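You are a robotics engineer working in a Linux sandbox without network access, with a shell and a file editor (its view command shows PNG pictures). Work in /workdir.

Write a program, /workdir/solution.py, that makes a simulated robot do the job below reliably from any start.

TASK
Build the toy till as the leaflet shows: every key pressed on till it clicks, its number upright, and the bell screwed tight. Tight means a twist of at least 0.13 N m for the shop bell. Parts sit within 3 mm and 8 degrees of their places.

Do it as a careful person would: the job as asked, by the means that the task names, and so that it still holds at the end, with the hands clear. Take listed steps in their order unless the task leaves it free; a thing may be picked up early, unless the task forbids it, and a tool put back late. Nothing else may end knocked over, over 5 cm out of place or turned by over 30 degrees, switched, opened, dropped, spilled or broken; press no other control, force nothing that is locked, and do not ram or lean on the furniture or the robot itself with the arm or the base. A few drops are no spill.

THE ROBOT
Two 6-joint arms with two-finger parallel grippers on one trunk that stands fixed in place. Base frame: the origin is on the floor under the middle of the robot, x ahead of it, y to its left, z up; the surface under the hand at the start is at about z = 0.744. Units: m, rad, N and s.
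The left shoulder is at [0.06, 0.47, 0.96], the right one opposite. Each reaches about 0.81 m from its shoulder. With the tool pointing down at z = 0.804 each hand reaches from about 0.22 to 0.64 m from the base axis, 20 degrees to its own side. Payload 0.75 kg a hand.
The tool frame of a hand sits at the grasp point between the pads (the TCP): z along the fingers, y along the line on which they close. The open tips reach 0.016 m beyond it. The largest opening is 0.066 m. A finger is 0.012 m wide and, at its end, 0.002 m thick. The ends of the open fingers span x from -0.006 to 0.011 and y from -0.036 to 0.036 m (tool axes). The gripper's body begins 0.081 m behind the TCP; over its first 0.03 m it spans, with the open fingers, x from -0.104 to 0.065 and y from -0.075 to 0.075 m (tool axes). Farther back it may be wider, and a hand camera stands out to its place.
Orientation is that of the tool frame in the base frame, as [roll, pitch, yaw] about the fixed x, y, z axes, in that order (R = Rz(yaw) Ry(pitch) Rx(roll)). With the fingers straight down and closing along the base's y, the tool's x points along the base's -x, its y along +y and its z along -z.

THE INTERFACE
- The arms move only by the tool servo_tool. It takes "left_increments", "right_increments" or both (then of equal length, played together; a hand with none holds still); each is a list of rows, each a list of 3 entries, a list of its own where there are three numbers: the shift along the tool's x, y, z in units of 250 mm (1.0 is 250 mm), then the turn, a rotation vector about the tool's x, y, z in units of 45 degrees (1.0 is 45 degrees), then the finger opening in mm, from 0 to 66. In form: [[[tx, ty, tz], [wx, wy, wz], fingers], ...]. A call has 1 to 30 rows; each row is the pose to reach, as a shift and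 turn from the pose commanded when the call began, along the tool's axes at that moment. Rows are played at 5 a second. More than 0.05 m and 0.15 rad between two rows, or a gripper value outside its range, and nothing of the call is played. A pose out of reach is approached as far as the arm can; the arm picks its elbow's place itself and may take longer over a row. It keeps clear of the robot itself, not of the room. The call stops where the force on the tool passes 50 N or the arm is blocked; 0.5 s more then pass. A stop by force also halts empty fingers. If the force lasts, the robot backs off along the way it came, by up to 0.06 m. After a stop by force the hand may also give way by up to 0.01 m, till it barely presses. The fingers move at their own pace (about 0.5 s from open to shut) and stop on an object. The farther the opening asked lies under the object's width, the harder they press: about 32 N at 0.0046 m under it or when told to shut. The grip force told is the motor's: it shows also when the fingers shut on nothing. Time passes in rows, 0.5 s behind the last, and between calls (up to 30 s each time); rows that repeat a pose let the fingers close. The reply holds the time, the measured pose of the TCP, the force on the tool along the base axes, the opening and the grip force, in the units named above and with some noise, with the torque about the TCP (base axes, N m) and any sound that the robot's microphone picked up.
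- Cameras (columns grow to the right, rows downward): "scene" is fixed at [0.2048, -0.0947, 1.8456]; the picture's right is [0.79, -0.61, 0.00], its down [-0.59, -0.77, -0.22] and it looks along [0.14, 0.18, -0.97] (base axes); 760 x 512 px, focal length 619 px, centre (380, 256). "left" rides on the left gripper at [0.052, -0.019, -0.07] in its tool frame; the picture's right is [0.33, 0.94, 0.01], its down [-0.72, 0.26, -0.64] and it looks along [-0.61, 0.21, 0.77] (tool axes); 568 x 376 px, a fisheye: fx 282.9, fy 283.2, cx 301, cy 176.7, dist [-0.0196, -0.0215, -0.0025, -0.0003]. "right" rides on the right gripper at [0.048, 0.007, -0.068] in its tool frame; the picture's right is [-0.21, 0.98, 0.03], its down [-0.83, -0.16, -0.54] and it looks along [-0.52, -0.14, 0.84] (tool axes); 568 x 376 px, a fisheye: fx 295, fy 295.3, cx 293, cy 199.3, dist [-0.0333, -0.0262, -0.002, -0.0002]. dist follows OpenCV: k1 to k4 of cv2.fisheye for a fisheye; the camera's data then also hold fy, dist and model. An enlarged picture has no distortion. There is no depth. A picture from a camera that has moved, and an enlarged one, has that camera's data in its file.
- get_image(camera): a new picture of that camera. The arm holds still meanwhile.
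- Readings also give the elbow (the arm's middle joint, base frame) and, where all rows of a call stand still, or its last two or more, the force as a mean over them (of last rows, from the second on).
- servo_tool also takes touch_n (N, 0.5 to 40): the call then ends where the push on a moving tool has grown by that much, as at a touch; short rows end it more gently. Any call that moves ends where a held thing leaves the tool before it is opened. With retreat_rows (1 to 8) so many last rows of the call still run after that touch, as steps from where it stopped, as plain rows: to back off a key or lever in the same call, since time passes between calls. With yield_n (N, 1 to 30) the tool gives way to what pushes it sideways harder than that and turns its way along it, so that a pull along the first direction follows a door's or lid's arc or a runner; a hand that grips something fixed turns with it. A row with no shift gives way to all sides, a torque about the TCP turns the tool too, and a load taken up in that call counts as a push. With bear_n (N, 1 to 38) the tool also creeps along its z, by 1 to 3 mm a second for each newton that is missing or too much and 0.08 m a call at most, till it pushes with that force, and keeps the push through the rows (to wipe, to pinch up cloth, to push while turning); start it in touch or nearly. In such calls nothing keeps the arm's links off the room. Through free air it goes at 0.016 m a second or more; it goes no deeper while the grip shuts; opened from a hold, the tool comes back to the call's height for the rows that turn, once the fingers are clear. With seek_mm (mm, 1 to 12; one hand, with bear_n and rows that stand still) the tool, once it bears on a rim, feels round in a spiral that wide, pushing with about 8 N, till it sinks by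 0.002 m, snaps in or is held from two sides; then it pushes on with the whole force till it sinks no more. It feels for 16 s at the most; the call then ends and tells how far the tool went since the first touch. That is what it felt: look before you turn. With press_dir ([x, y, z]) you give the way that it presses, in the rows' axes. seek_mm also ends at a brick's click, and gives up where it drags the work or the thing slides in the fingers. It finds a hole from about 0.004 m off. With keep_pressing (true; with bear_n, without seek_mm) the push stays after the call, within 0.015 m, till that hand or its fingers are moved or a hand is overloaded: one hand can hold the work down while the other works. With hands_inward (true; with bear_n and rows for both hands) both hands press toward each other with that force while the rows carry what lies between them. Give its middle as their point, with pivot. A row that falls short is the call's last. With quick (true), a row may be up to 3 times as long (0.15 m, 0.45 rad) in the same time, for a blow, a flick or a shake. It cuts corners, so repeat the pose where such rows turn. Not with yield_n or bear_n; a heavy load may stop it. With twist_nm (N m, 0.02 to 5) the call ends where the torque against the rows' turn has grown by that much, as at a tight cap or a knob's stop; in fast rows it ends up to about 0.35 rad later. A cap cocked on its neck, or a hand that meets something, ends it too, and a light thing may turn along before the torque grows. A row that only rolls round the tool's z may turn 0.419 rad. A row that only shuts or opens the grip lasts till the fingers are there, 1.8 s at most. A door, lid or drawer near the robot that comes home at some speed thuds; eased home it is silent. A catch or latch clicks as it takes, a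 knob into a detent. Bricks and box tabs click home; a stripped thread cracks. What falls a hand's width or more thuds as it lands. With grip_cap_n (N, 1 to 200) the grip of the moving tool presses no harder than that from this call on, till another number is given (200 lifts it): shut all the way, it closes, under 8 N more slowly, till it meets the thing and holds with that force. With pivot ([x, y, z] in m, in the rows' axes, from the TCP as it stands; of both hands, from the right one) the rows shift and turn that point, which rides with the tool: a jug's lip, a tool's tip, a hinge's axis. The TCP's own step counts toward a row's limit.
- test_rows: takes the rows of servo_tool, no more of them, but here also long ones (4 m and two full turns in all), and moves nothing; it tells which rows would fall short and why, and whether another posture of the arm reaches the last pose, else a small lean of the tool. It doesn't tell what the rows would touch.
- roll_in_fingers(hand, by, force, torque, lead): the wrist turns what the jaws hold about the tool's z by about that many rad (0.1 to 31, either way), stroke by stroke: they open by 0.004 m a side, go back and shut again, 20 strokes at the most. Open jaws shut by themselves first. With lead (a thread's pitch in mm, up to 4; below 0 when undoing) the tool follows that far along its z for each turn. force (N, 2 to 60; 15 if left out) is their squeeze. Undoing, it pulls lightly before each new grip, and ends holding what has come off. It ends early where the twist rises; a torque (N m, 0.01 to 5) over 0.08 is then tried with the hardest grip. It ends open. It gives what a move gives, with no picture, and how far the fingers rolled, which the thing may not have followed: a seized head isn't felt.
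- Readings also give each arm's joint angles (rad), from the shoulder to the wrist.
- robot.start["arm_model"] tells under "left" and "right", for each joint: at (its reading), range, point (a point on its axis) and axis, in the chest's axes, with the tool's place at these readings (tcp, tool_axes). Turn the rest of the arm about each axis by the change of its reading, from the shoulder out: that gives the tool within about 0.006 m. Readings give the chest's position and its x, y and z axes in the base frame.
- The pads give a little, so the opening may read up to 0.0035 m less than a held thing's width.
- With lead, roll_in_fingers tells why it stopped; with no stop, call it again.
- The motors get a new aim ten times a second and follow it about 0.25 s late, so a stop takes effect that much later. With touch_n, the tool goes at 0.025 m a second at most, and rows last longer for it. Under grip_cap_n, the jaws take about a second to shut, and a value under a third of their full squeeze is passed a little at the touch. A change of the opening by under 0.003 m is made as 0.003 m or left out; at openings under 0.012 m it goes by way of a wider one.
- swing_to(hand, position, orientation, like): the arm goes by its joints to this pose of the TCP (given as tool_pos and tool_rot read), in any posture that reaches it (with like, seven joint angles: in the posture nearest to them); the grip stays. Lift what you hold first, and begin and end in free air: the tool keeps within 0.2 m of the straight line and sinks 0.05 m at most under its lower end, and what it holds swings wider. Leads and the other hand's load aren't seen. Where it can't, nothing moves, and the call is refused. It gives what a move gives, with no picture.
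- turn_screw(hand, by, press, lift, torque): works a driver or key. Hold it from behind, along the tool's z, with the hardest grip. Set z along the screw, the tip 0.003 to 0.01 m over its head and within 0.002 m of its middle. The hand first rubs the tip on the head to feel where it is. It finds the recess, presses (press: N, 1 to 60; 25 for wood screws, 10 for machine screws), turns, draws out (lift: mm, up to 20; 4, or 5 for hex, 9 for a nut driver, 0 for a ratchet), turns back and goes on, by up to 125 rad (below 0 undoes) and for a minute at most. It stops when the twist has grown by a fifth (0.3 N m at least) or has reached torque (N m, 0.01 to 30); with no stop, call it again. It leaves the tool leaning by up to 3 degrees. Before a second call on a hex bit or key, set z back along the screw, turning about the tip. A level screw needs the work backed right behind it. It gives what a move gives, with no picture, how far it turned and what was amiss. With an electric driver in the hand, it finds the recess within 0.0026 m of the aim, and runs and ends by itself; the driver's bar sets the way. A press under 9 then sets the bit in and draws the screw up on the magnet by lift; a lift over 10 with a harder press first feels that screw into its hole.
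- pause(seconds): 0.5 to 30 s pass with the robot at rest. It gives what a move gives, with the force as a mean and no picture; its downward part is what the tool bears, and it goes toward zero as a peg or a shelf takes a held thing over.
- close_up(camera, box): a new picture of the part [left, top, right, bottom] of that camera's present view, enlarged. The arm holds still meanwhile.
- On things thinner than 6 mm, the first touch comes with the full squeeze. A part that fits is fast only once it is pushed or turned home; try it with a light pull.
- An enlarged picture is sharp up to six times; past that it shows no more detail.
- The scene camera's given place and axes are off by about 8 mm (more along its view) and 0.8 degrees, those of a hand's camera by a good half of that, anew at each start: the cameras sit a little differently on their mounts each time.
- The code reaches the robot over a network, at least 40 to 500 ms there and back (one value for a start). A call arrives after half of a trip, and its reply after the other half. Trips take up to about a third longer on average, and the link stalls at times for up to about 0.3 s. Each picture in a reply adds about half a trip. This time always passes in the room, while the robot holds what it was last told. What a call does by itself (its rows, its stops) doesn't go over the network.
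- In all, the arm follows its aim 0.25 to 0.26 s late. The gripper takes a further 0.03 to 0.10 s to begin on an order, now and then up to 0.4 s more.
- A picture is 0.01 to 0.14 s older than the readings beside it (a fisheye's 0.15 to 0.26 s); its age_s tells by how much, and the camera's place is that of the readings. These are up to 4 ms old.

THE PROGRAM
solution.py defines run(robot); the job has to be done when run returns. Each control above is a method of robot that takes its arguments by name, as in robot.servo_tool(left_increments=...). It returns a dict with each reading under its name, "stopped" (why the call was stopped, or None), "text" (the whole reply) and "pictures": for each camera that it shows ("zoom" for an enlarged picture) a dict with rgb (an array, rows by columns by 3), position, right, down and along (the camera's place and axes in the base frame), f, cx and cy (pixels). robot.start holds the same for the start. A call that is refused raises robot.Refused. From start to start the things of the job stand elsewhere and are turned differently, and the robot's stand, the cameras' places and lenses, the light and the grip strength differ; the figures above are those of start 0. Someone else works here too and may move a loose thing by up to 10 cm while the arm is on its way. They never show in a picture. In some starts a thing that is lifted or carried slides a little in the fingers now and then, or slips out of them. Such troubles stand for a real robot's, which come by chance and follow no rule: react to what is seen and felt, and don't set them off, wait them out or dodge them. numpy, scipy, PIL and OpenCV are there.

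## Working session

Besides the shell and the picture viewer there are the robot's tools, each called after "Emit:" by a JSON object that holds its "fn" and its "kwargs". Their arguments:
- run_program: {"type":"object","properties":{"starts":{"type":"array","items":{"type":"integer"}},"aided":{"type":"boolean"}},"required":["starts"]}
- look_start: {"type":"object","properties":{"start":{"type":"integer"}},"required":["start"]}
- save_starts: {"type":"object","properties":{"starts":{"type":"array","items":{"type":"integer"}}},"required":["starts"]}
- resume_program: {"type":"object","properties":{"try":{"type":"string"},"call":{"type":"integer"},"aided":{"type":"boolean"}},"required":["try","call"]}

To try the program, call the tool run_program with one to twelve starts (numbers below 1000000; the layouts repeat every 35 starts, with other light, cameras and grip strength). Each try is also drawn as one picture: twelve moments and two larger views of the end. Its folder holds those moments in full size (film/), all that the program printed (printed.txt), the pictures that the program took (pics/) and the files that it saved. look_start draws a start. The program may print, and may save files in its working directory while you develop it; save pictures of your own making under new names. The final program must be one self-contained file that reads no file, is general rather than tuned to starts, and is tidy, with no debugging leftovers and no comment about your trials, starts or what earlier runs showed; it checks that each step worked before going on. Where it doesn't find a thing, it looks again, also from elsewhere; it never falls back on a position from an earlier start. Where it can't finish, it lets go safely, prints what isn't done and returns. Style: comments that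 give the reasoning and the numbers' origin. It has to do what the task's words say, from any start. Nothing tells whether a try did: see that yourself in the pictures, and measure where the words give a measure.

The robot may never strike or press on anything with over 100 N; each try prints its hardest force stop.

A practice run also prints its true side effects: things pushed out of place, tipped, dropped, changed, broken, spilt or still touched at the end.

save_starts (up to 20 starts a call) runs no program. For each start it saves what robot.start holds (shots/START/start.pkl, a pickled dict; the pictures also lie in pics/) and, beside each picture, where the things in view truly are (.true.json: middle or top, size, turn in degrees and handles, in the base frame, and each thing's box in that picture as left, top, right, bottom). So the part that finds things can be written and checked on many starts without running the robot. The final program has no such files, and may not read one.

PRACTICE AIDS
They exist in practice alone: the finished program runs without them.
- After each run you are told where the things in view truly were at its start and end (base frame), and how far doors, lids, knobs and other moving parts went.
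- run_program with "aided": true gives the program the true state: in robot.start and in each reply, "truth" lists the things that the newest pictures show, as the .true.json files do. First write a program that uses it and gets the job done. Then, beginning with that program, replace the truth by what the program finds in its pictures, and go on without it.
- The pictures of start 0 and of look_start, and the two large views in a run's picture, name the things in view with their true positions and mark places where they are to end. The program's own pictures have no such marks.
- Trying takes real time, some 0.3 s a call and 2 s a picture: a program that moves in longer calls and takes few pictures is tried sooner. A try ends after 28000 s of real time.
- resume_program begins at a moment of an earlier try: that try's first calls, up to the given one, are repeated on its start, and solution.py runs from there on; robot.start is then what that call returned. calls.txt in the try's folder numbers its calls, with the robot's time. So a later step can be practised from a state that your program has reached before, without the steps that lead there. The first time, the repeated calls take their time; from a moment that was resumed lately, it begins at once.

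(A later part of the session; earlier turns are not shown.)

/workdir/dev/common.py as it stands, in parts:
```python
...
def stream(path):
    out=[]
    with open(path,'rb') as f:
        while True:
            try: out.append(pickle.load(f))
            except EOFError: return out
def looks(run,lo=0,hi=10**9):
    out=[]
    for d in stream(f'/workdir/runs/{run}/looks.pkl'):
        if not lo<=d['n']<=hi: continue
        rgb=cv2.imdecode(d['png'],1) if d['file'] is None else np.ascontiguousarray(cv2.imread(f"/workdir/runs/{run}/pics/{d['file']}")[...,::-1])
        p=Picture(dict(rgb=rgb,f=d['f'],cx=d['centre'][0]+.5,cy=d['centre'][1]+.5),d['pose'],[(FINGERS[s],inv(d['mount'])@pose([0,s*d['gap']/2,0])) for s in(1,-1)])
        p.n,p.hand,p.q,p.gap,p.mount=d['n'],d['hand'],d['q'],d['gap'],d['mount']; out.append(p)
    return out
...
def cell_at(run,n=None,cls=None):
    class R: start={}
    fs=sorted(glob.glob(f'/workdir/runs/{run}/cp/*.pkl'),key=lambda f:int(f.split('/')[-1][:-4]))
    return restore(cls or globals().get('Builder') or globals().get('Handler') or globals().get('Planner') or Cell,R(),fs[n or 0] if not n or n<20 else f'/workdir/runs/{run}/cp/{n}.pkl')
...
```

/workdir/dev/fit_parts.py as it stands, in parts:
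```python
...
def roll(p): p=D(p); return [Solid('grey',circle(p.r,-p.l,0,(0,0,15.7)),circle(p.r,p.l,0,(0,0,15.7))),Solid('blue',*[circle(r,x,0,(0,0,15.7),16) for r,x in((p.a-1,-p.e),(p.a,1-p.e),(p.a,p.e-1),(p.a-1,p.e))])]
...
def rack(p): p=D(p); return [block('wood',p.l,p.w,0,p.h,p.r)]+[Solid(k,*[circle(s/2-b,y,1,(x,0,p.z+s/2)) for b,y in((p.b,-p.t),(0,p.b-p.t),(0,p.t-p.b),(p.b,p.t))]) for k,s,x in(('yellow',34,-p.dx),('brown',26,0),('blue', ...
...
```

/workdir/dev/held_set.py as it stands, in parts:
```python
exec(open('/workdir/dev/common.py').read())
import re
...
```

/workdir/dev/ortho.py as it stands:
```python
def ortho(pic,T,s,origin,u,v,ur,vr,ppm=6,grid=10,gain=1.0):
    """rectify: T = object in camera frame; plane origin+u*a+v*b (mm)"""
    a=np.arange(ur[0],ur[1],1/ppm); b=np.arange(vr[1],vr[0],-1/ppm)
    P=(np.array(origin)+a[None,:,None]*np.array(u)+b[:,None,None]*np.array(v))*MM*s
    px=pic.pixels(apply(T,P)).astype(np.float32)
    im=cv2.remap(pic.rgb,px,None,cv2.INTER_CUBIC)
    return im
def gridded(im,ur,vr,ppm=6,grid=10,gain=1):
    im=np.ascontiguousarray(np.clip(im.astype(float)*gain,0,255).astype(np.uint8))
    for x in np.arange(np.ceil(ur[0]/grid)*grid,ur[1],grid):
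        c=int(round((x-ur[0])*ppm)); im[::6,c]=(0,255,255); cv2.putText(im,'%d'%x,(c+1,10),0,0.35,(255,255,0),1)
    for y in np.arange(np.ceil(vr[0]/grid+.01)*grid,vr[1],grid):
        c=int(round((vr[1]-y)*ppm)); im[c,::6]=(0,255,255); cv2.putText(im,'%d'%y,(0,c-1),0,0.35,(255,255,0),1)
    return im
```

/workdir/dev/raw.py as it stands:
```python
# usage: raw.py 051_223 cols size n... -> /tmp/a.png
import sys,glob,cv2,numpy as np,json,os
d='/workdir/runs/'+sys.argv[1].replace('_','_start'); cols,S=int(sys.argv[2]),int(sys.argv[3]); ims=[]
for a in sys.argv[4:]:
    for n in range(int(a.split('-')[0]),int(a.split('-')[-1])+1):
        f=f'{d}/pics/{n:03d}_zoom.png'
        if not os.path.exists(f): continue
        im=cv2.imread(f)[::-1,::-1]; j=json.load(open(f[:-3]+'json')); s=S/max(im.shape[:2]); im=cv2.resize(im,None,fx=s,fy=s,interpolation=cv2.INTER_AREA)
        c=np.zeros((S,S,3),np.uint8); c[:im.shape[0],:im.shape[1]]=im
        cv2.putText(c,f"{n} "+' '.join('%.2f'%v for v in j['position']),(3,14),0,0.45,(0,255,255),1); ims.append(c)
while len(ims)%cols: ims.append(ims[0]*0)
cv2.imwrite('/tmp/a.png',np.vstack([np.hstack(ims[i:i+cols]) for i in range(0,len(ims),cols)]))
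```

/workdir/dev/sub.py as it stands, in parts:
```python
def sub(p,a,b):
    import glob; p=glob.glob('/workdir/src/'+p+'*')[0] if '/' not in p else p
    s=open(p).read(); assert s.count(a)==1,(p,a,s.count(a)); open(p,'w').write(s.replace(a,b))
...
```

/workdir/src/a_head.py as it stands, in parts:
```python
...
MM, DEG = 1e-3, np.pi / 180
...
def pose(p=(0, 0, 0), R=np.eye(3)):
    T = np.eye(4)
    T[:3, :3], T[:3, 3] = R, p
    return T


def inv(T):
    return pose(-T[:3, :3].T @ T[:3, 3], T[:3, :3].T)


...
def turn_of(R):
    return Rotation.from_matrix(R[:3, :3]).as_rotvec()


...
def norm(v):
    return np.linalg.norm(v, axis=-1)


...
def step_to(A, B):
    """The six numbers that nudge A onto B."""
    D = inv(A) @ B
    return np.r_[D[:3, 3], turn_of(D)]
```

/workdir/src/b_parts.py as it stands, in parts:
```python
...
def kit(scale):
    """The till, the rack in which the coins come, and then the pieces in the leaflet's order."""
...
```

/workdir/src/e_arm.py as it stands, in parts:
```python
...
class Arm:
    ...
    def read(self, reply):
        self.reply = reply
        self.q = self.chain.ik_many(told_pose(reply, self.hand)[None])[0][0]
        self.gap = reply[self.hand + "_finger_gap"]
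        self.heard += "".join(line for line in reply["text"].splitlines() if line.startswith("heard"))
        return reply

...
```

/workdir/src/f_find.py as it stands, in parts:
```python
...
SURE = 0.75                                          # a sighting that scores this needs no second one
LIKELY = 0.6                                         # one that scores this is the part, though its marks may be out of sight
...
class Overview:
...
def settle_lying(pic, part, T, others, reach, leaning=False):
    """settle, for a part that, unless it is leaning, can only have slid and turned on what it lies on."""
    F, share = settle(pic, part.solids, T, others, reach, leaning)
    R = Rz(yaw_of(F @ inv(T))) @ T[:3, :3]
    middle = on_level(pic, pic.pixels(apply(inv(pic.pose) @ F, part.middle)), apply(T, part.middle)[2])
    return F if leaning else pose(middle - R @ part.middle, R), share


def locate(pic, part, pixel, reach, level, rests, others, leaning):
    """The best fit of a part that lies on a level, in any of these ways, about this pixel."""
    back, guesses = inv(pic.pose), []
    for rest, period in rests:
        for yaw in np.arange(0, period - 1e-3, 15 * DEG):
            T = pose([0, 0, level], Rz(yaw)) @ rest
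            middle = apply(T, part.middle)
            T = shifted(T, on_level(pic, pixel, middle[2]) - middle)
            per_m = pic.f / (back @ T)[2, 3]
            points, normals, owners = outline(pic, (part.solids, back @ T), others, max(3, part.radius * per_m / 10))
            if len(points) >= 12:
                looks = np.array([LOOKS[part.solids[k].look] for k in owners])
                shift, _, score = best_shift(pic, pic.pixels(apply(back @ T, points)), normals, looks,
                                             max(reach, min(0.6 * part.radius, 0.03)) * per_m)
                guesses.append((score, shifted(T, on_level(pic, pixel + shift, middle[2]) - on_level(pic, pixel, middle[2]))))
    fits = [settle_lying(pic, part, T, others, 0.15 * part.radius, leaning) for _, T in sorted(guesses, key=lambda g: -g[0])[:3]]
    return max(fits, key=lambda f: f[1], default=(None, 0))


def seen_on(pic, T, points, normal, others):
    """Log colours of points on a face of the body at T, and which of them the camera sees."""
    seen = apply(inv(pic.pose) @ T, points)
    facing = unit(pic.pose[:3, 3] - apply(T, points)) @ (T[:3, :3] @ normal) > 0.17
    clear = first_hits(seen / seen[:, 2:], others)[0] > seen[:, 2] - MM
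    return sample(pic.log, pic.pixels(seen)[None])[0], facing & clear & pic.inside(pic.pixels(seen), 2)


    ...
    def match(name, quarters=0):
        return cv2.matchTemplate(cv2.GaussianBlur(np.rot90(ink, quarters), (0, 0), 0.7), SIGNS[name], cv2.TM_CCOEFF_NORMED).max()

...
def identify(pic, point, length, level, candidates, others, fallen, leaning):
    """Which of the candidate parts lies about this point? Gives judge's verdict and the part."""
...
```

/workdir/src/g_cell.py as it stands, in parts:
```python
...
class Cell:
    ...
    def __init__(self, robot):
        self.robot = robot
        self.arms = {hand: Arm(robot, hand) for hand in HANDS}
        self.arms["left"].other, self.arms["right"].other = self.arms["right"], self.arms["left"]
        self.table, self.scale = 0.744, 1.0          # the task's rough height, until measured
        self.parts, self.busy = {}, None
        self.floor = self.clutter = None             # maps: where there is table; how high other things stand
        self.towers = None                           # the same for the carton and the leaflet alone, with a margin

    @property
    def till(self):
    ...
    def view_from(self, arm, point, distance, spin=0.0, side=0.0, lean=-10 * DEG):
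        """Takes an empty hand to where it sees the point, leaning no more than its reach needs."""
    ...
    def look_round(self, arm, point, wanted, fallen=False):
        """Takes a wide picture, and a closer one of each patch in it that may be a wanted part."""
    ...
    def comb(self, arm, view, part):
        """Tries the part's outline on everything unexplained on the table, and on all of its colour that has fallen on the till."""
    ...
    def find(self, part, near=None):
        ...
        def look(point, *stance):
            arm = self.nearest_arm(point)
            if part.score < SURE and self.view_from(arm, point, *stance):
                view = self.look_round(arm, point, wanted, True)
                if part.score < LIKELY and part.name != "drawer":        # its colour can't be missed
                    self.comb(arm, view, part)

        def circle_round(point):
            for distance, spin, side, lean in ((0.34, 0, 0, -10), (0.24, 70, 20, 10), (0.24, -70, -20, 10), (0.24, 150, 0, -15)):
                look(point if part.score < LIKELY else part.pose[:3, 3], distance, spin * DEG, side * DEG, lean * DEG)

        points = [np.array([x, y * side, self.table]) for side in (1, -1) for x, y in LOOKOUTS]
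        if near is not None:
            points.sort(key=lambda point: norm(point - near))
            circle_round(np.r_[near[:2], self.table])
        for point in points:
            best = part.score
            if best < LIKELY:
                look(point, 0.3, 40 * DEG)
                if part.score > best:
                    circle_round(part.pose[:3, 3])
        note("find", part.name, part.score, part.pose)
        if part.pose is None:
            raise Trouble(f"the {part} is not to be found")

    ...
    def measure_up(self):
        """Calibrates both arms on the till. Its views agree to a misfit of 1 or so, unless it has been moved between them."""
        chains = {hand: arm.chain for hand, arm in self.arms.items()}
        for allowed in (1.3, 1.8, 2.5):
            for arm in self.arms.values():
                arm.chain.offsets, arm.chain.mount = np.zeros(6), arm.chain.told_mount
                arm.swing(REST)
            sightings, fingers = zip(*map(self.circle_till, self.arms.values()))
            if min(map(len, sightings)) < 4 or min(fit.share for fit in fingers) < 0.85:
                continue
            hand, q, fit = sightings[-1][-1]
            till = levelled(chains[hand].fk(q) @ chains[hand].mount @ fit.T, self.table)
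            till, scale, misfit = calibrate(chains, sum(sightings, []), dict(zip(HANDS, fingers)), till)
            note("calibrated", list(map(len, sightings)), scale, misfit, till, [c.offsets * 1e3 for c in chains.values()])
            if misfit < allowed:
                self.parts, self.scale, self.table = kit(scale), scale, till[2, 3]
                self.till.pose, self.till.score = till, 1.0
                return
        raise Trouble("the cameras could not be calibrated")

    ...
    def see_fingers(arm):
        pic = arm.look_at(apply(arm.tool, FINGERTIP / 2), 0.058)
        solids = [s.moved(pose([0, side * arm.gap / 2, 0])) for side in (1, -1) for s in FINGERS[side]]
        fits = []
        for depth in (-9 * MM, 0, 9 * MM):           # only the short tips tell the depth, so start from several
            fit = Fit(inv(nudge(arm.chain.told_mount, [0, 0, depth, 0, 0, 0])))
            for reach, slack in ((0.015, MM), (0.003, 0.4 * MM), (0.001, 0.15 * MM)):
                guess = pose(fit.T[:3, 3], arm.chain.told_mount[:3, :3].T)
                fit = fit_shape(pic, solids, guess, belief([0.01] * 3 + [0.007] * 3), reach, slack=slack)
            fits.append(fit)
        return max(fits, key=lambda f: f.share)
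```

```bash
cd /workdir && cp old/final_062.py solution.py && grep -v -e CHECKP runs/063_start506/notes.txt | awk '{n=substr($1,2)+0; if(n>=112)print}' | cut -c1-170
```

```text
#112 109s identify [0.65 0.25 0.75] 0.04 bell 0
#115 112s identify [0.5 0.09 0.75] 0.01 0 0
#116 112s judge 0 <788.8 164.1 738.7 y-2.8 t0.0> 0.62 1 1 0.12
#116 112s identify [0.79 0.17 0.75] 0.01 0 0
#117 112s identify [0.57 0.21 0.75] 0.05 bell 0
#121 120s identify [0.31 -0.4 0.75] 0.18 rack 0
#122 120s judge 0 <273.5 -441.2 738.7 y71.0 t0.0> 0.91 1 1 0.58
#122 120s judge post <270.2 -449.3 764.9 y70.7 t0.0> 1 1 1 0.53
#122 120s identify [0.27 -0.44 0.75] 0.03 post 1
#123 120s judge 0 <302.6 -353.3 738.7 y22.2 t0.0> 0.65 1 0.46 1
#123 120s identify [0.3 -0.36 0.75] 0.04 0 0
#124 120s identify [0.17 -0.47 0.75] 0.01 0 0
#125 120s judge bell <286.9 -441.1 738.2 y-6.8 t0.0> 0.72 0.67 1 0.5
#125 120s identify [0.3 -0.45 0.75] 0.02 bell 0
#126 120s identify [0.39 -0.37 0.75] 0.02 bell 0
#127 120s identify [0.23 -0.33 0.75] 0.01 bell 0
#130 126s judge display <433.3 -343.8 751.6 y-0.1 t0.0> 1 1 0.73 0.78
#130 126s identify [0.43 -0.35 0.75] 0.11 display 1
#131 126s identify [0.49 -0.36 0.75] 0.02 bell 0
#136 132s judge bell <583.1 -145.6 738.2 y0.3 t0.0> 0.76 0.79 0.97 0.29
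#136 132s identify [0.59 -0.16 0.75] 0.03 bell 0
#139 135s judge 0 <324.6 -217.7 738.7 y90.1 t0.0> 0.62 0.76 0.95 1.1
#139 135s identify [0.32 -0.22 0.75] 0.04 0 0
#140 135s identify [0.49 -0.18 0.75] 0.03 0 0
#141 135s judge bell <334.5 -223.1 738.2 y0.3 t0.0> 0.69 0.67 0.78 0.72
#141 135s identify [0.33 -0.22 0.75] 0.07 bell 0
#142 135s identify [0.34 -0.38 0.75] 0.04 bell 0
#145 140s judge rack <314.2 -408.6 731.0 y111.7 t0.0> 1 1 0.95 1
#145 140s identify [0.31 -0.41 0.75] 0.16 rack 1
#145 140s coin silver [0.11 0.23 0.48] 1
#145 140s coin gold [0.21 0.13 -0.96] 1
#145 140s coin brown [-0.02 -0.42 -0.89] 0.97
#146 140s identify [0.17 -0.38 0.75] 0.08 roll 0
#147 140s judge roll <320.2 -225.1 747.2 y-0.7 t0.0> 1 0.69 1 1
#147 140s identify [0.32 -0.23 0.75] 0.04 0 0
#148 140s identify [0.41 -0.17 0.75] 0.03 0 0
#149 140s identify [0.22 -0.51 0.75] 0.01 0 0
#150 140s judge bell <285.3 -437.0 738.2 y-0.7 t0.0> 0.63 0.88 1 0.79
#150 140s identify [0.28 -0.42 0.75] 0.03 bell 0
#151 140s judge bell <333.3 -222.0 738.2 y1.4 t0.0> 0.75 0.89 0.92 1.2
#151 140s identify [0.33 -0.24 0.75] 0.04 bell 0
#152 140s identify [0.42 -0.31 0.75] 0.04 bell 0
#153 140s judge bell <215.4 -126.3 738.2 y11.2 t0.0> 0.87 1 0.96 2.2
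#153 140s identify [0.23 -0.15 0.75] 0.05 bell 0.66
#154 140s identify [0.51 -0.24 0.75] 0.03 bell 0
#157 146s judge roll <319.5 -224.7 747.2 y-0.7 t0.0> 0.97 1 1 0.58
#157 146s identify [0.32 -0.23 0.75] 0.04 roll 0.91
#158 146s identify [0.19 0.05 0.75] 0.04 0 0
#159 146s judge 0 <316.3 -150.3 738.7 y25.2 t0.0> 1 1 1 1.2
#159 146s identify [0.32 -0.15 0.75] 0.02 0 0.97
#160 146s identify [0.45 -0.19 0.75] 0.03 bell 0
#161 146s identify [0.31 -0.2 0.75] 0.02 bell 0
#162 146s identify [0.31 -0.32 0.75] 0.01 bell 0
#165 152s identify [0.43 -0.3 0.75] 0.02 bell 0
#168 155s identify [0.57 -0.21 0.75] 0.06 bell 0
#170 158s find_till_again 1 <495.2 -48.9 730.9 y-94.9 t0.2>
#173 161s identify [0.43 -0.17 0.75] 0.07 bell 0
#174 161s judge bell <313.6 -209.9 738.2 y7.5 t0.0> 0.64 0.67 1 1
#174 161s identify [0.31 -0.19 0.75] 0.02 bell 0
#175 161s judge bell <212.1 -117.5 738.2 y-0.6 t0.0> 0.84 1 0.97 2.4
#175 161s identify [0.21 -0.12 0.75] 0.05 bell 0.6
#176 161s judge bell <212.5 -116.7 738.2 y5.6 t0.0> 0.85 1 0.97 2.4
#176 161s identify [0.21 -0.12 0.75] 0.05 bell 0.62
#177 161s judge bell <214.0 -123.6 738.2 y0.2 t0.0> 0.98 1 0.94 2.5
#177 161s identify [0.22 -0.13 0.75] 0.05 bell 0.94
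#177 161s find bell 0.94 <214.0 -123.6 738.2 y0.2 t0.0>
```

```bash
cd /workdir && python3 dev/raw.py 062_506 8 200 267-273 294-303 356-365 398-410 479-505 569-577
```

```text
(no output)
```

View /tmp/a.png

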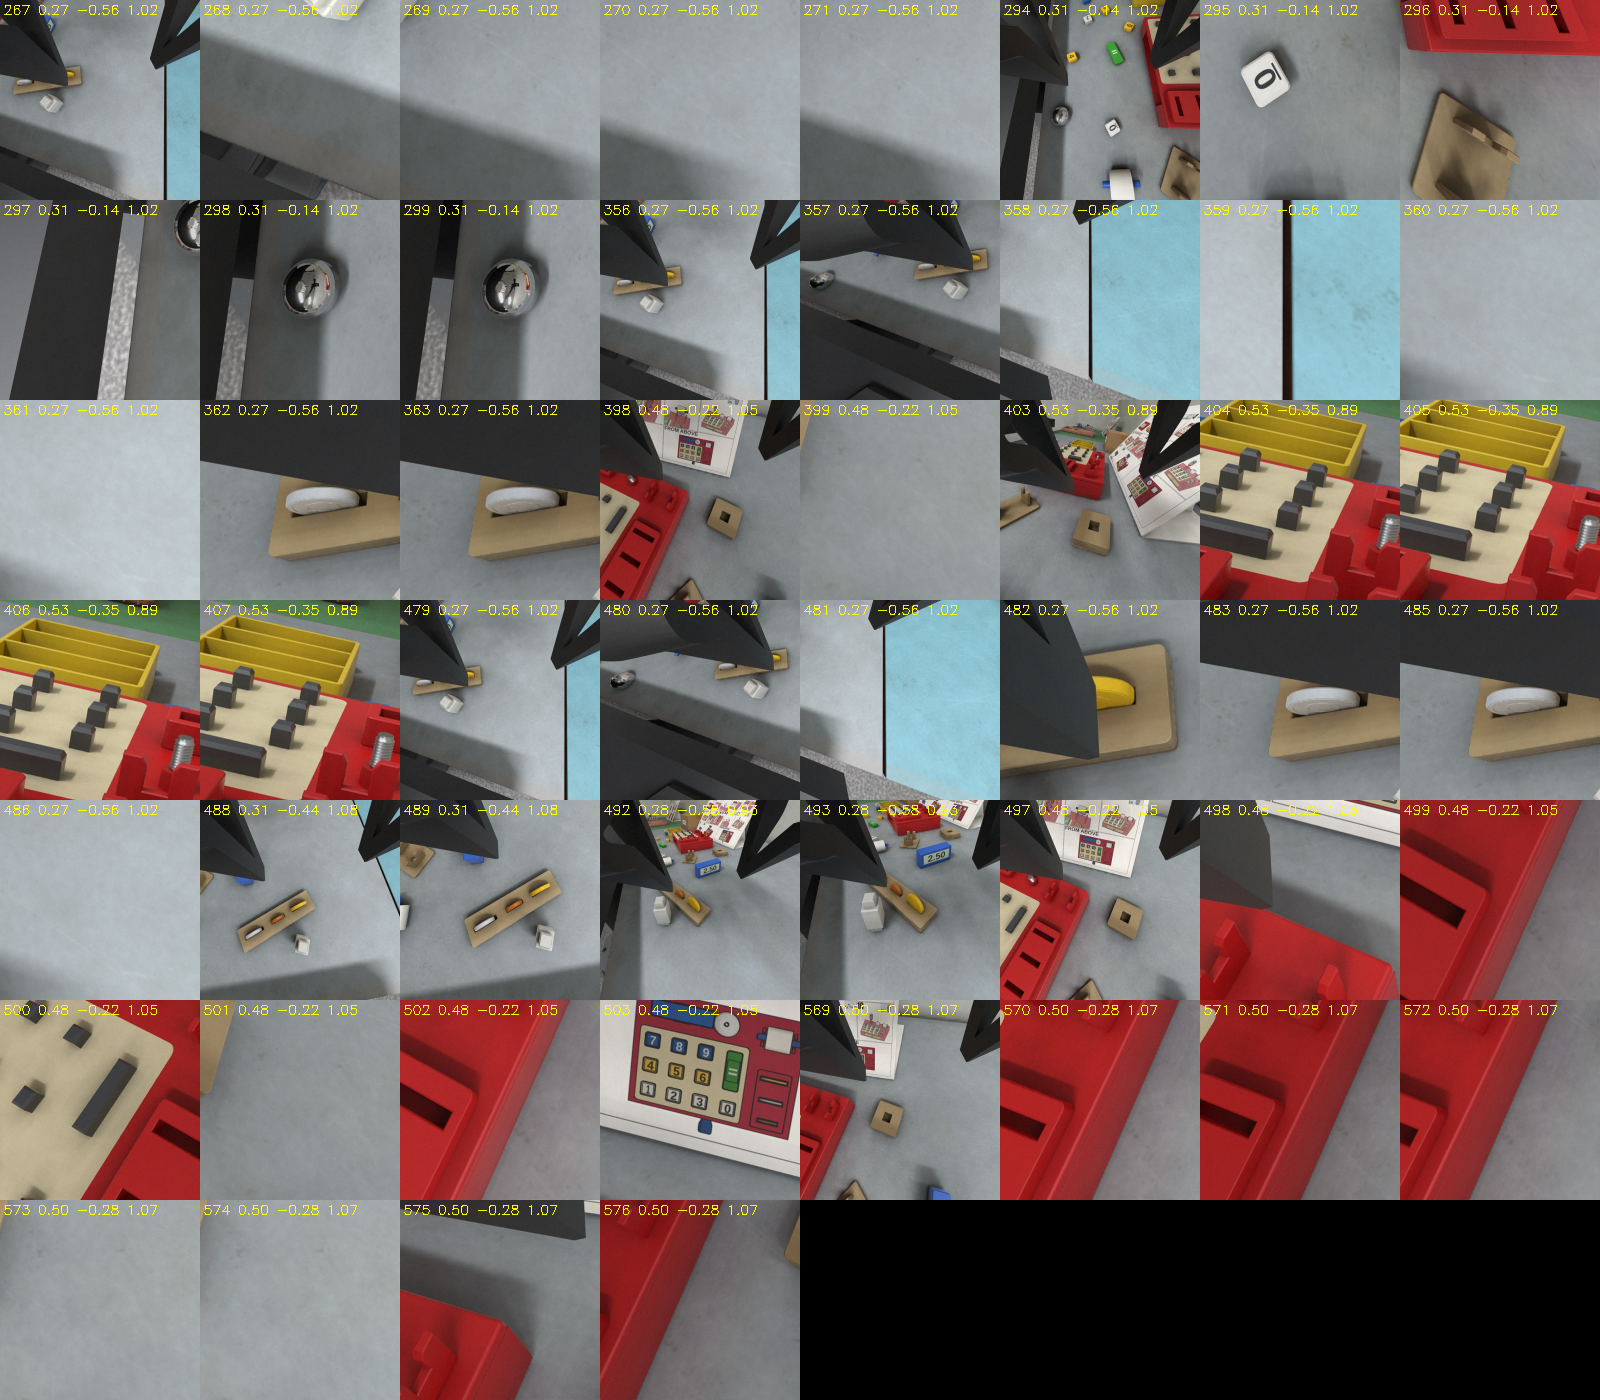

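```bash
cd /workdir && cat src/c_vision.py | sed -n 60,195p; cat dev/sub.py; grep -n "rack" src/b_*.py
```

```text
def before_camera(points, T):
    """The corners of a convex solid at pose T, cut off 1 cm before the camera."""
    depth = apply(T, points)[:, 2] - 0.01
    front, back = depth > 0, depth <= 0
    share = depth[front, None] / (depth[front, None] - depth[back])
    cuts = points[front, None] + share[..., None] * (points[back] - points[front, None])
    return np.vstack([points[front], cuts.reshape(-1, 3)])


def outline(pic, body, others, spacing):
    """Points on the visible outlines of a body's solids: model points, picture normals, owners."""
    solids, T = body
    points, normals, owners = [np.zeros((0, 3))], [np.zeros((0, 2))], [np.zeros(0, int)]
    for k, solid in enumerate(solids):
        model = before_camera(solid.points, T)
        if solid.look is None or len(model) < 4:
            continue
        corners = apply(T, model)
        px = pic.pixels(corners)
        a = cv2.convexHull(px.astype(np.float32), returnPoints=False)[:, 0]
        b = np.roll(a, -1)
        length = norm(px[b] - px[a]) + 1e-9
        ends = np.cumsum(length)
        at = np.arange(spacing / 2, min(ends[-1], 4000 * spacing), spacing)
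        side = np.searchsorted(ends, at)
        a, b, share = a[side], b[side], 1 - (ends[side] - at) / length[side]
        share = share * corners[a, 2] / (share * corners[a, 2] + (1 - share) * corners[b, 2])
        points.append(model[a] + share[:, None] * (model[b] - model[a]))
        normals.append((px[b] - px[a])[:, ::-1] * [1, -1] / length[side, None])
        owners.append(np.full(len(at), k))
    points, normals, owners = np.vstack(points), np.vstack(normals), np.concatenate(owners)
    keep = pic.inside(pic.pixels(apply(T, points)), 4)
    points, normals, owners = points[keep], normals[keep], owners[keep]
    seen = apply(T, points)
    px, n = pic.pixels(seen), len(points)
    bodies = [body] + list(others)
    depth, which = first_hits(pic.rays(np.vstack([px - 1.5 * normals, px + 3 * normals])), bodies)
    looks = np.array([s.look or "" for b in bodies for s in b[0]] + ["behind"])
    # An edge counts where its own colour lies inside, and outside another one that is no nearer.
    keep = (looks[which[:n]] == looks[owners]) & (looks[which[n:]] != looks[owners])
    keep &= depth[n:] > seen[:, 2] * (1 - 12 / pic.f) - MM
    keep &= np.array([s.edges for s in solids])[owners]
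    return points[keep], normals[keep], owners[keep]


def edge_strength(step, weights):
    """How well colour steps (inside less outside) suit each point's look; 1 is a clear edge."""
    shape = (len(weights),) + (1,) * (step.ndim - 2)
    signed = np.sum(step * weights[:, :3].reshape(*shape, 3), -1)
    return signed + weights[:, 3].reshape(shape) * norm(step)


def best_shift(pic, px, normals, weights, reach):
    """The shift of the whole outline, up to reach pixels, that puts it on the clearest edges."""
    some = slice(None, None, max(1, len(px) // 160))
    px, normals, weights = px[some], normals[some], weights[some]
    grain = max(reach / 14, 1.5)
    log = pic.blurred(0.75 * 1.5 ** round(np.log(grain / 1.5) / np.log(1.5)))
    line = np.arange(-round(reach / grain), round(reach / grain) + 1) * grain
    shifts = np.stack(np.meshgrid(line, line), -1).reshape(-1, 2)
    at, side = px[:, None] + shifts, grain * normals[:, None]
    strength = edge_strength(sample(log, at - side) - sample(log, at + side), weights)
    score = np.mean(np.clip(strength, -0.5, 1.5) * pic.inside(at), 0)
    score *= 1 - 0.15 * (norm(shifts) / reach) ** 2
    return shifts[score.argmax()], grain, score.max()


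def edge_peaks(pic, px, normals, weights, reach):
    """Offsets and strengths of the edges met along each normal, within reach pixels."""
    line = np.arange(-reach - 3, reach + 4)
    at = px[:, None] + line[:, None] * normals[:, None]
    along = normals[:, None, ::-1] * [-1, 1]
    profile = sum(sample(pic.log, at + k * along) for k in (-1.5, 0, 1.5)) / 3
    step = (profile[:, :-4] + profile[:, 1:-3] - profile[:, 3:-1] - profile[:, 4:]) / 2
    strength = edge_strength(step, weights)
    a, b, c = strength[:, :-2], strength[:, 1:-1], strength[:, 2:]
    peak = (b >= a) & (b > c) & (b > 0.35) & pic.inside(at[:, 3:-3], 2)
    offsets = line[3:-3] + np.clip(0.5 * (a - c) / np.minimum(a - 2 * b + c, -1e-9), -0.5, 0.5)
    return offsets, np.where(peak, np.minimum(b, 1.5), 0)


class Fit:
    """A shape's pose in the camera's frame, the share of its outline found, and how sure the pose is."""

    def __init__(self, T, share=0.0, information=np.zeros((6, 6))):
        self.T, self.share, self.information = T, share, information


def belief(spread, axes=np.eye(3)):
    """A prior from standard deviations of shift and turn in a frame in which the shape has these axes."""
    both = np.kron(np.eye(2), axes[:3, :3])
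    return both.T @ np.diag(1 / np.square(spread)) @ both


def fit_shape(pic, solids, guess, prior, reach, others=(), slack=0.25 * MM):
    """Moves the guessed pose till the shape's outlines lie on the picture's edges.

    prior: how sure the guess is (inverse covariance of shift and turn in the shape's axes);
    reach: how far off the guess may be, across the view; others: bodies that may hide it.
    """
    T = guess
    spacing = np.clip(len(outline(pic, (solids, T), others, 6)[0]) / 6, 2, 6)          # in pixels; closer on a small outline
    points, normals, owners = outline(pic, (solids, T), others, spacing)
    if len(points) < 12:
        return Fit(guess)
    looks = np.array([LOOKS.get(s.look, (0, 0, 0, 0)) for s in solids])
    seen = apply(T, points)
    per_m = pic.f / np.median(seen[:, 2])
    fine = max(slack * per_m, 0.7)
    shift, grain, _ = best_shift(pic, pic.pixels(seen), normals, looks[owners], reach * per_m)
    T = shifted(T, np.r_[shift / per_m, 0])
    wide = max(2.5 * grain, 4 * fine)
    for widths in ([wide, wide, wide * 0.7], np.geomspace(wide * 0.6, 1.5 * fine, 4), [1.5 * fine, fine, fine]):
        points, normals, owners = outline(pic, (solids, T), others, spacing)
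        if len(points) < 12:
            return Fit(guess)
        start = pic.pixels(apply(T, points))
        offsets, strengths = edge_peaks(pic, start, normals, looks[owners], int(2.5 * widths[0]) + 1)
        rows = np.arange(len(points))
        for width in widths:
            seen = apply(T, points)
            misses = offsets - np.sum((pic.pixels(seen) - start) * normals, 1)[:, None]
            merit = strengths * np.exp(-0.5 * (misses / (1.5 * width)) ** 2)
            best = merit.argmax(1)
            miss, weight = misses[rows, best], np.minimum(merit[rows, best], 1)
            slope = np.c_[normals, -np.sum(normals * seen[:, :2], 1) / seen[:, 2]] * pic.f / seen[:, 2:]
            slope = slope @ T[:3, :3]
            J = np.c_[slope, np.cross(points, slope)]
            # Neighbouring points err alike, so about four of them count as one reading.
            Jw = J * (weight / (4 * width * fine))[:, None]
            information = Jw.T @ J
            T = nudge(T, np.linalg.solve(information + prior, Jw.T @ miss + prior @ step_to(T, guess)))
    good = (strengths[rows, best] > 0) & (np.abs(miss) < 2 * fine)
    return Fit(T, good.mean(), information)
def sub(p,a,b):
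    import glob; p=glob.glob('/workdir/src/'+p+'*')[0] if '/' not in p else p
    s=open(p).read(); assert s.count(a)==1,(p,a,s.count(a)); open(p,'w').write(s.replace(a,b))
def subdef(p,name,new):
    """replaces a def (function or method) by new text"""
    import glob,re; p=glob.glob('/workdir/src/'+p+'*')[0]; L=open(p).read().split('\n')
    i=[k for k,l in enumerate(L) if re.match(r'\s*def '+name+r'\(',l)]; assert len(i)==1,(name,i); i=i[0]
    ind=len(L[i])-len(L[i].lstrip()); j=i+1
    while j<len(L) and (not L[j].strip() or len(L[j])-len(L[j].lstrip())>ind): j+=1
    while not L[j-1].strip(): j-=1
    L[i:j]=new.strip('\n').split('\n') if new else []
    if not new: del L[i]
    open(p,'w').write('\n'.join(L))
src/b_parts.py:71:        """pose: where it is; score: how good that sighting was; on: the rack or the till, if it rides on one."""
src/b_parts.py:79:    """The till, the rack in which the coins come, and then the pieces in the leaflet's order."""
src/b_parts.py:84:             Part("rack", "wood", scale, [block("wood", 151.3, 41.4, 0, 13, 3, bevel=0.5)], (0, 0, 0), [], [(level, 180)])]
```

```bash
cd /workdir && cat > /tmp/t.py <<'E'
exec(open('/workdir/dev/common.py').read())
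import re,inspect
np.set_printoptions(precision=2)
src=open('/workdir/src/f_find.py').read()
loc=src[src.index('def locate'):src.index('def seen_on')]
exec(loc.replace('np.arange(0, period - 1e-3, 15 * DEG)','np.arange(0, period - 1e-3, STEP * DEG)+OFF*DEG'))
run='063_start506'
parts=None
txt=open(f'/workdir/runs/{run}/notes.txt').read()
print([l for l in txt.split('\n') if 'calibrated' in l][0][:150])
sc=float(re.search(r'calibrated \[.*?\] (\S+)',txt).group(1)); parts=kit(sc); rack=parts['rack']; print(rack.radius,[p for _,p in rack.rests])
for n,L in ((121,0.18),(145,0.16)):
    pic=looks(run,n,n)[0]
    for STEP in (15,7.5):
        out=[]
        for OFF in np.arange(0,15,1.0):
            T,share=locate(pic,rack,pic.size/2,abs(L/2-rack.radius),0.731,rack.rests[:1],pic.fingers,False); out.append(share)
        print(n,STEP,np.array(out))
E
OMP_NUM_THREADS=1 python3 /tmp/t.py
```

```text
#55 65s calibrated [6 7] 1 0.65 <495.3 -49.3 731.0 y-94.9 t0.0> [[27.8 -4.3 4.4 -65.7 15.9 23.3] [8 2.3 -1.1 -16.7 -2.1 -21.5]]
0.07796449512438339 [3.141592653589793]
121 15 [0.66 0.66 0.69 0.69 0.65 0.64 0.73 0.66 0.69 0.64 0.64 0.64 0.74 0.68 0.64]
121 7.5 [0.68 0.7  0.7  0.69 0.65 0.64 0.73 0.66 0.74 0.64 0.64 0.68 0.64 0.64 0.69]
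145 15 [0.19 0.57 0.57 0.57 0.57 0.69 0.72 0.72 0.69 0.67 0.57 0.57 0.15 0.15 0.19]
145 7.5 [0.72 0.66 0.57 0.57 0.57 0.69 0.72 0.72 0.69 0.67 0.57 0.57 0.72 0.72 0.72]
```

```bash
cd /workdir && sed -i 's/^sc=float.*rack=parts/c=cell_at(run); sc=c.scale; print(sc); parts=kit(sc); rack=parts/' /tmp/t.py && OMP_NUM_THREADS=1 python3 /tmp/t.py; sed -n 60,129p src/b_parts.py; grep -n "LOOKS" -A4 src/b_models.py | head -20
```

```text
#55 65s calibrated [6 7] 1 0.65 <495.3 -49.3 731.0 y-94.9 t0.0> [[27.8 -4.3 4.4 -65.7 15.9 23.3] [8 2.3 -1.1 -16.7 -2.1 -21.5]]
1.0264034348897904
0.08002302559511543 [3.141592653589793]
121 15 [0.65 0.65 0.6  0.59 0.6  0.62 0.61 0.62 0.6  0.6  0.61 0.61 0.72 0.72 0.72]
121 7.5 [0.62 0.65 0.61 0.65 0.6  0.62 0.61 0.72 0.6  0.6  0.61 0.61 0.6  0.6  0.61]
145 15 [0.54 0.54 0.54 0.54 0.54 0.68 0.69 0.68 0.68 0.64 0.54 0.54 0.13 0.2  0.2 ]
145 7.5 [0.68 0.68 0.54 0.54 0.54 0.68 0.69 0.68 0.68 0.64 0.54 0.54 0.68 0.69 0.68]
            R = turn(axis * angle * DEG) @ np.c_[np.cross(way * axis, -Z if axis[2] == 0 else Y), way * axis, -Z if axis[2] == 0 else Y]
            tip = FINGERTIP * [name != "bell", 1, 1]             # the bell has to turn on the wrist's own axis
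            grasp = pose((point + R[:, 2] * beyond) * MM * scale - R @ tip, R)
            if not np.any(np.abs((twins @ grasp)[:, None] - self.grasps).max((2, 3)) < 1e-6):
                self.grasps, self.widths = np.r_[self.grasps, [grasp]], np.r_[self.widths, width * MM * scale]
        self.rests = [(pose([0, 0, -(self.points @ R[2]).min()], R), period * DEG) for R, period in rests]
        self.done = self.clicked = False
        self.tried = []                              # the tool's poses at failed attempts; the next had better come from another side
        self.lose()

    def lose(self):
        """pose: where it is; score: how good that sighting was; on: the rack or the till, if it rides on one."""
        self.pose, self.score, self.on = None, 0.0, None

    def __str__(self):
        return f"key {self.name}" if self.name in STEMS else f"{self.name} coin" if self.name in SLOTS else self.name


def kit(scale):
    """The till, the rack in which the coins come, and then the pieces in the leaflet's order."""
    level, on_side, on_end = np.eye(3), Rx(90 * DEG), Ry(90 * DEG)
    parts = [Part("till", "red", scale, TILL, (0, 0, 0),
                  [((*STEMS[name], 55), axis, 8.75, 3) for name, axis in (("total", X), ("9", X), ("9", Y), ("6", X), ("6", Y))],
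                  [(level, 360)]),
             Part("rack", "wood", scale, [block("wood", 151.3, 41.4, 0, 13, 3, bevel=0.5)], (0, 0, 0), [], [(level, 180)])]

    shape = [block("yellow", 150, 112, 3, 34, 5.5), block("yellow", 150, 112, 2, 3, 1.5), block(None, 146, 108, 0, 2),
             lathed("blue", ((8.15, -61), (8.85, -65), (9.05, -72.5), (8.15, -75.5), (6.75, -78)), 1, (0, 0, 18)),
             lathed("blue", ((6.4, -56), (8.15, -61)), 1, (0, 0, 18), False)]           # the knob's root is lost in shade
    shape += [block("shade", 45.5, 103.2, 34, 34.02, 0, x) for x in (-48.85, 0, 48.85)]
    grips = [((0, y, 20), X, 51.8, 4) for y in (-24, -12, 0)]                           # across both dividers
    grips += [((x, y, 22), Y, 4, 3) for x, y in ((-49, -54), (49, -54), (0, 54))]       # by the front or back wall
    grips += [((x, 0, 22), X, 3, 3) for x in (-73.3, 73.3)]                             # by a side wall
    parts.append(Part("drawer", "yellow", scale, shape, (0, -24.7, SILL), grips, [(level, 360)], lookalikes=turns(Z, 2)))

    dome = [(17 * np.cos(a), 5.5 + 9.3 * np.sin(a)) for a in np.linspace(0, 1.4, 6)]
    shape = [lathed("chrome", ((17, -7), (17, 5.5))), lathed("chrome", dome, edges=False),
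             lathed("chrome", ((2.5, 14.5), (3.1, 20), (2, 21.4)), edges=False)]
    parts.append(Part("bell", "chrome", scale, shape, (*STUD, 65.4), [((0, 0, 0), Y, 34, 3.5)], [(level, 1)], turns(Z, 24)))

    for name in [*"".join(KEY_ROWS), "total"]:
        colour = "green" if name == "total" else "blue" if name in "789" else "yellow" if name in "456" else "grey"
        shape = [block(colour, 20.85, 56.85 if name == "total" else 20.85, -7.5, 7.5, 2.85, bevel=1)]
        common = name, colour, scale, shape, (*STEMS[name], DECK + 7.5)
        if name == "total":
            parts.append(Part(*common, [((0, 0, 0), X, 21, 3.5), ((0, 0, 0), Y, 57, 3.5)], [(level, 180), (on_end, 180)],
                              turns(Z, 2), turns(Z, 2, X)))
        else:
            parts.append(Part(*common, [((0, 0, 0), axis, 21, 3.5) for axis in (X, Y)], [(level, 90), (on_side, 180)],
                              lookalikes=turns(Z, 4, X)))

    for name, colour in (("brown", "brown"), ("silver", "grey"), ("gold", "brown")):
        y, r = SLOTS[name][0], SLOTS[name][1] / 2
        shape = [lathed(colour, ((r - 0.7, -2.5), (r, -1.8), (r, 1.8), (r - 0.7, 2.5)), 1)]
        # By its faces; or, to stand a flat coin up, by its rim with the corners of fingers that lean 45 degrees.
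        grips = [((0, 0, 0), Y, 5, -2.5), ((0, 4.2, 0), X, 2 * r, 5)]
        parts.append(Part(name, colour, scale, shape, (80, y, DECK + r), grips, [(on_side, 1), (level, 180)], turns(Y, 48, Z)))

    shape = [lathed("grey", ((15.8, -16), (15.8, 16)), 0), lathed("blue", ((3, -28), (3.9, -27), (3.9, 27), (3, 28)), 0)]
    parts.append(Part("roll", "grey", scale, shape, (*FORKS, 70.6), [((0, 0, 0), Y, 31.6, 7)], [(level, 180)], turns(X, 2, Z)))

    shape = [Solid("grey", ring(19, 19, -21.4, 1), ring(22, 22, -19.9, 1.8), ring(22, 22, 17.3, 1.8), ring(19, 19, 18.8, 1)),
             block("grey", 14, 14, -33, -21.4), block("grey", 14, 14, 18.8, 33, bevel=2)]
    parts.append(Part("post", "grey", scale, shape, (*SOCKET, SOCKET_TOP + 21.4), [((0, 0, 3), Y, 22, 6)],
                      [(level, 90), (on_side, 360)], turns(Z, 4)))

    shape = [block("blue", 84, 24, -20, 20, 3, bevel=1.5)]
    parts.append(Part("display", "blue", scale, shape, (*SOCKET, SOCKET_TOP + 60.2), [((0, 0, 0), Y, 24, 3), ((0, 0, 0), Z, 40, 3)],
                      [(level, 180), (on_side, 180), (on_end, 180)], lookalikes=turns(Z, 2, X)))
    return {part.name: part for part in parts}
7:LOOKS = {
8-    "red": (2, -2, 0, 0), "cream": (-2, 2, 0, 0), "dark": (-2.5, 0, 0, 0), "shade": (-2, -2, 0, 0),
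9-    "blue": (-2, 0, 2, 0), "yellow": (0, 2, -2, 0), "green": (-2.5, 2.5, 0, 0), "wood": (3, 0, -3, 0),
10-    "brown": (0, 0, 0, 3), "grey": (0, 0, 0, 7), "chrome": (0, 0, 0, 10),
11-}
```

```bash
cd /workdir && sed -i 's/^for n,L in .*/for n,L in ((120,0.18),(121,.18),(144,0.16),(145,.16)):/; s/pic.size\/2/pic.pixels(apply(inv(pic.pose),np.array([.313,-.407,.746])))/; s/print(n,STEP/print(n,pic.size,round(pic.f),pic.pixels(apply(inv(pic.pose),np.array([.313,-.407,.746]))),STEP/' /tmp/t.py && OMP_NUM_THREADS=1 python3 /tmp/t.py; grep -n "def look" -A28 src/e_arm.py | head -70
```

```text
#55 65s calibrated [6 7] 1 0.65 <495.3 -49.3 731.0 y-94.9 t0.0> [[27.8 -4.3 4.4 -65.7 15.9 23.3] [8 2.3 -1.1 -16.7 -2.1 -21.5]]
1.0264034348897904
0.08002302559511543 [3.141592653589793]
120 [568 568] 481 [472.84 231.15] 15 [0.2 0.2 1.  1.  1.  1.  1.  1.  1.  1.  1.  1.  1.  1.  1. ]
120 [568 568] 481 [472.84 231.15] 7.5 [1. 1. 1. 1. 1. 1. 1. 1. 1. 1. 1. 1. 1. 1. 1.]
121 [568 568] 511 [204.81 302.91] 15 [0.24 0.24 0.99 0.99 0.99 0.99 0.99 0.99 0.99 0.99 0.99 0.99 0.99 0.99 0.99]
121 [568 568] 511 [204.81 302.91] 7.5 [0.99 0.99 0.99 0.99 0.99 0.99 0.99 0.99 0.99 0.99 0.99 0.99 0.99 0.99 0.99]
144 [568 568] 486 [153.16 259.22] 15 [0.23 1.   1.   1.   1.   1.   1.   1.   1.   1.   1.   1.   1.   1.   1.  ]
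144 [568 568] 486 [153.16 259.22] 7.5 [1. 1. 1. 1. 1. 1. 1. 1. 1. 1. 1. 1. 1. 1. 1.]
145 [568 568] 538 [345.93 308.27] 15 [0.2 1.  1.  1.  1.  1.  1.  1.  1.  1.  1.  1.  1.  1.  1. ]
145 [568 568] 538 [345.93 308.27] 7.5 [1. 1. 1. 1. 1. 1. 1. 1. 1. 1. 1. 1. 1. 1. 1.]
198:    def look(self, points):
199-        """An enlarged picture that holds these points of the room, as far as the camera sees them."""
200-        lens, size = self.chain.lens, np.array(self.chain.frame_size)
201-        seen = apply(inv(self.tool @ self.chain.mount), points)
202-        angle = np.minimum(np.arctan2(norm(seen[:, :2]), seen[:, 2]), 52 * DEG)
203-        bent = angle * (1 + angle[:, None] ** [2, 4, 6, 8] @ lens["dist"])
204-        px = unit(seen[:, :2] + 1e-9) * bent[:, None] * lens["f"] + [lens["cx"], lens["cy"]]
205-        low, high = np.clip(px.min(0), 0, size - 60), np.clip(px.max(0), 60, size)
206-        box = [int(v) for v in (*low, *np.maximum(high, low + 60))]
207-        data = self.robot.close_up(camera=self.hand, box=box)["pictures"]["zoom"]
208-        self.q = self.chain.ik_many((told_camera(data) @ inv(self.chain.told_mount))[None])[0][0]
209-        return Picture(data, self.tool @ self.chain.mount, self.fingers())
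210-
211:    def look_at(self, point, radius):
212-        camera = self.tool @ self.chain.mount
213-        across = np.linalg.svd([point - camera[:3, 3]])[2][1:]
214-        return self.look(point + circle(radius, 0, count=12)[:, :2] @ across)
```

```bash
cd /workdir && cp src/f_find.py /tmp/f_old.py && python3 - <<'E'
exec(open('dev/sub.py').read())
sub('f_find','''    back, guesses = inv(pic.pose), []
    for rest, period in rests:
        for yaw in np.arange(0, period - 1e-3, 15 * DEG):''','''    back, guesses = inv(pic.pose), []
    step = 15 * DEG / np.ceil(part.radius / 0.04)    # a fit draws a part's ends in from 5 mm off, so a long part needs finer steps
    for rest, period in rests:
        for yaw in np.arange(0, period - 1e-3, step):''')
sub('g_cell','''        self.towers = None                           # the same for the carton and the leaflet alone, with a margin
''','''        self.towers = None                           # the same for the carton and the leaflet alone, with a margin
        self.spins = np.array([40, -30, 5]) * DEG    # the wrist's angles for searching; the fingers hide other ground at each
''')
sub('g_cell','''            if part.score < SURE and self.view_from(arm, point, *stance):
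                view = self.look_round(arm, point, wanted, True)
                if part.score < LIKELY and part.name != "drawer":        # its colour can't be missed
                    self.comb(arm, view, part)
''','''            if part.score >= SURE or not self.view_from(arm, point, *stance):
                return False
            view = self.look_round(arm, point, wanted, True)
            if part.score < LIKELY and part.name != "drawer":            # its colour can't be missed
                self.comb(arm, view, part)
            return True
''')
sub('g_cell','''            if best < LIKELY:
                look(point, 0.3, 40 * DEG)
                if part.score > best:
                    circle_round(part.pose[:3, 3])
''','''            if best < LIKELY and any(look(point, 0.3, spin) for spin in self.spins) and part.score > best:
                circle_round(part.pose[:3, 3])
        if part.score < SURE:
            self.spins = np.roll(self.spins, -1)
''')
E
cat > /tmp/t.py <<'E'
exec(open('/workdir/dev/common.py').read())
import re
np.set_printoptions(precision=2)
new=locate
src=open('/tmp/f_old.py').read(); exec(src[src.index('def locate'):src.index('def seen_on')]); old=locate
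tot={}
for run in sorted(os.path.basename(d) for p in sys.argv[1:] for d in glob.glob(f'/workdir/runs/{p}_start*')):
    if not os.path.exists(f'/workdir/runs/{run}/looks.pkl'): continue
    c=cell_at(run); L=[]
    for l in open(f'/workdir/runs/{run}/notes.txt'):
        m=re.match(r'#(\d+) \S+ identify \[(.*?)\] (\S+) (rack|drawer|display) (\S+)',l)
        if m: L.append((int(m[1]),np.array(m[2].split(),float),float(m[3]),m[4],float(m[5])))
    if not L: continue
    st={d['n'] for d in stream(f'/workdir/runs/{run}/looks.pkl')}
    for n,spot,length,name,score in L:
        pic=looks(run,n,n)[0]; r=[]; spot[2]=c.table+.015
        for locate in (old,new):
            t=time.time(); s,T,_=identify(pic,spot,length,c.table,[c.parts[name]],pic.fingers,False,False); r.append((s,T,time.time()-t))
        a=tot.setdefault(name,np.zeros(5)); a+=[1,r[0][0]>=SURE,r[1][0]>=SURE,r[0][2],r[1][2]]
        if abs(r[0][0]-r[1][0])>0.08: print(run,n,name,score,round(r[0][0],2),round(r[1][0],2),None if r[1][1] is None else step_to(c.parts[name].pose,r[1][1])*1e3,flush=True)
print(tot)
E
sed -i '1a import os' /tmp/t.py; ls runs/*/looks.pkl | cut -d/ -f2 | cut -d_ -f1 | uniq -c | tail -14 | tr '\n' ' '
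(OMP_NUM_THREADS=1 python3 /tmp/t.py 061 063 057 056 > /tmp/o1 2>&1 & OMP_NUM_THREADS=1 python3 /tmp/t.py 060 055 054 053 > /tmp/o2 2>&1; wait; cat /tmp/o1 /tmp/o2)
```

```text
      1 044       8 045       8 046       8 047       8 048       1 049       1 052       1 053       8 054       4 056       8 057       8 060       8 061       1 063 056_start220 66 drawer 0.0 0.92 0.0 [  19.82  -19.4     0.      0.      0.   1582.67]
056_start232 70 drawer 0.94 0.95 0.0 [ -14.51   24.87    0.      0.      0.   1573.12]
061_start294 71 drawer 0.9 0.9 0.67 [-0.99  1.27  0.    0.    0.   13.19]
061_start425 53 drawer 0.98 0.52 0.98 [-0.    0.    0.    0.    0.    0.01]
063_start506 72 drawer 0.67 0.0 0.67 [-0.91 20.28  0.    0.    0.    5.44]
063_start506 121 rack 0.0 0.0 0.97 [ 0.47 -0.67  0.    0.    0.   -0.74]
063_start506 145 rack 1.0 0.0 1.0 [-0.  0.  0.  0.  0.  0.]
{'drawer': array([44.  , 22.  , 20.  , 24.05, 57.83]), 'rack': array([70.  , 20.  , 22.  ,  9.2 , 15.82]), 'display': array([55.  , 22.  , 22.  ,  7.55, 10.77])}
054_start239 98 drawer 0.99 0.99 0.0 [ -20.75   20.39    0.      0.      0.   1574.96]
054_start258 65 rack 0.54 0.54 0.62 [  676.24  -269.14     0.       0.       0.   -1169.65]
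060_start294 74 drawer 0.94 0.94 0.7 [-0.92  1.29  0.    0.    0.   12.75]
060_start309 129 drawer 0.94 0.94 0.0 [ -20.27   20.89    0.      0.      0.   1573.96]
{'rack': array([60.  , 19.  , 19.  ,  7.81, 13.3 ]), 'drawer': array([26.  , 20.  , 17.  , 14.85, 36.72]), 'display': array([24.  , 18.  , 18.  ,  3.16,  4.58])}
```

```bash
cd /workdir && python3 - <<'E'
exec(open('dev/sub.py').read())
sub('f_find','''    fits = [settle_lying(pic, part, T, others, 0.15 * part.radius, leaning) for _, T in sorted(guesses, key=lambda g: -g[0])[:3]]
    return max(fits, key=lambda f: f[1], default=(None, 0))''','''    fits = []
    while guesses and len(fits) < 3:                 # the three best that are not just a fine step apart
        best = max(guesses, key=lambda g: g[0])[1]
        fits.append(settle_lying(pic, part, best, others, 0.15 * part.radius, leaning))
        guesses = [(score, T) for score, T in guesses if norm(turn_of(inv(best) @ T)) > (20 * DEG if step < 15 * DEG else DEG)]
    return max(fits, key=lambda f: f[1], default=(None, 0))''')
E
(OMP_NUM_THREADS=1 python3 /tmp/t.py 061 063 057 056 047 045 > /tmp/o1 2>&1 & OMP_NUM_THREADS=1 python3 /tmp/t.py 060 054 053 048 046 > /tmp/o2 2>&1; wait; cat /tmp/o1 /tmp/o2)
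```

```text
045_start119 159 display 0.62 0.62 0.53 [ 0.   -0.02  0.    0.    0.    0.08]
047_start147 73 drawer 0.0 0.0 0.76 [ 0.36 -0.74  0.    0.    0.   -0.34]
047_start183 179 rack 0.97 0.97 0.58 [-11.51  -0.02   0.     0.     0.     1.03]
061_start294 71 drawer 0.9 0.9 0.67 [-0.99  1.27  0.    0.    0.   13.19]
061_start371 161 display 0.0 1.0 0.0 [-17.84  -4.85   0.     0.     0.    -0.18]
061_start393 161 rack 0.97 0.97 0.6 [-10.38  -0.02   0.     0.     0.     0.66]
061_start425 53 drawer 0.98 0.52 0.98 [-0.    0.    0.    0.    0.    0.01]
063_start506 121 rack 0.0 0.0 0.97 [ 0.47 -0.67  0.    0.    0.   -0.74]
063_start506 145 rack 1.0 0.0 1.0 [-0.  0.  0.  0.  0.  0.]
{'rack': array([118.  ,  38.  ,  38.  ,  15.37,  26.11]), 'drawer': array([73.  , 39.  , 40.  , 39.73, 97.12]), 'display': array([90.  , 38.  , 37.  , 12.48, 18.05])}
046_start117 133 rack 0.0 0.0 0.97 [ 0.35 -1.73  0.    0.    0.   -1.45]
046_start159 150 display 0.65 0.99 0.61 [10.65 -0.67  0.    0.    0.   -1.06]
060_start294 74 drawer 0.94 0.94 0.7 [-0.92  1.29  0.    0.    0.   12.75]
{'drawer': array([57.  , 40.  , 39.  , 31.83, 78.07]), 'rack': array([175.  ,  88.  ,  89.  ,  22.98,  36.61]), 'display': array([51.  , 35.  , 34.  ,  6.82,  9.81])}
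```

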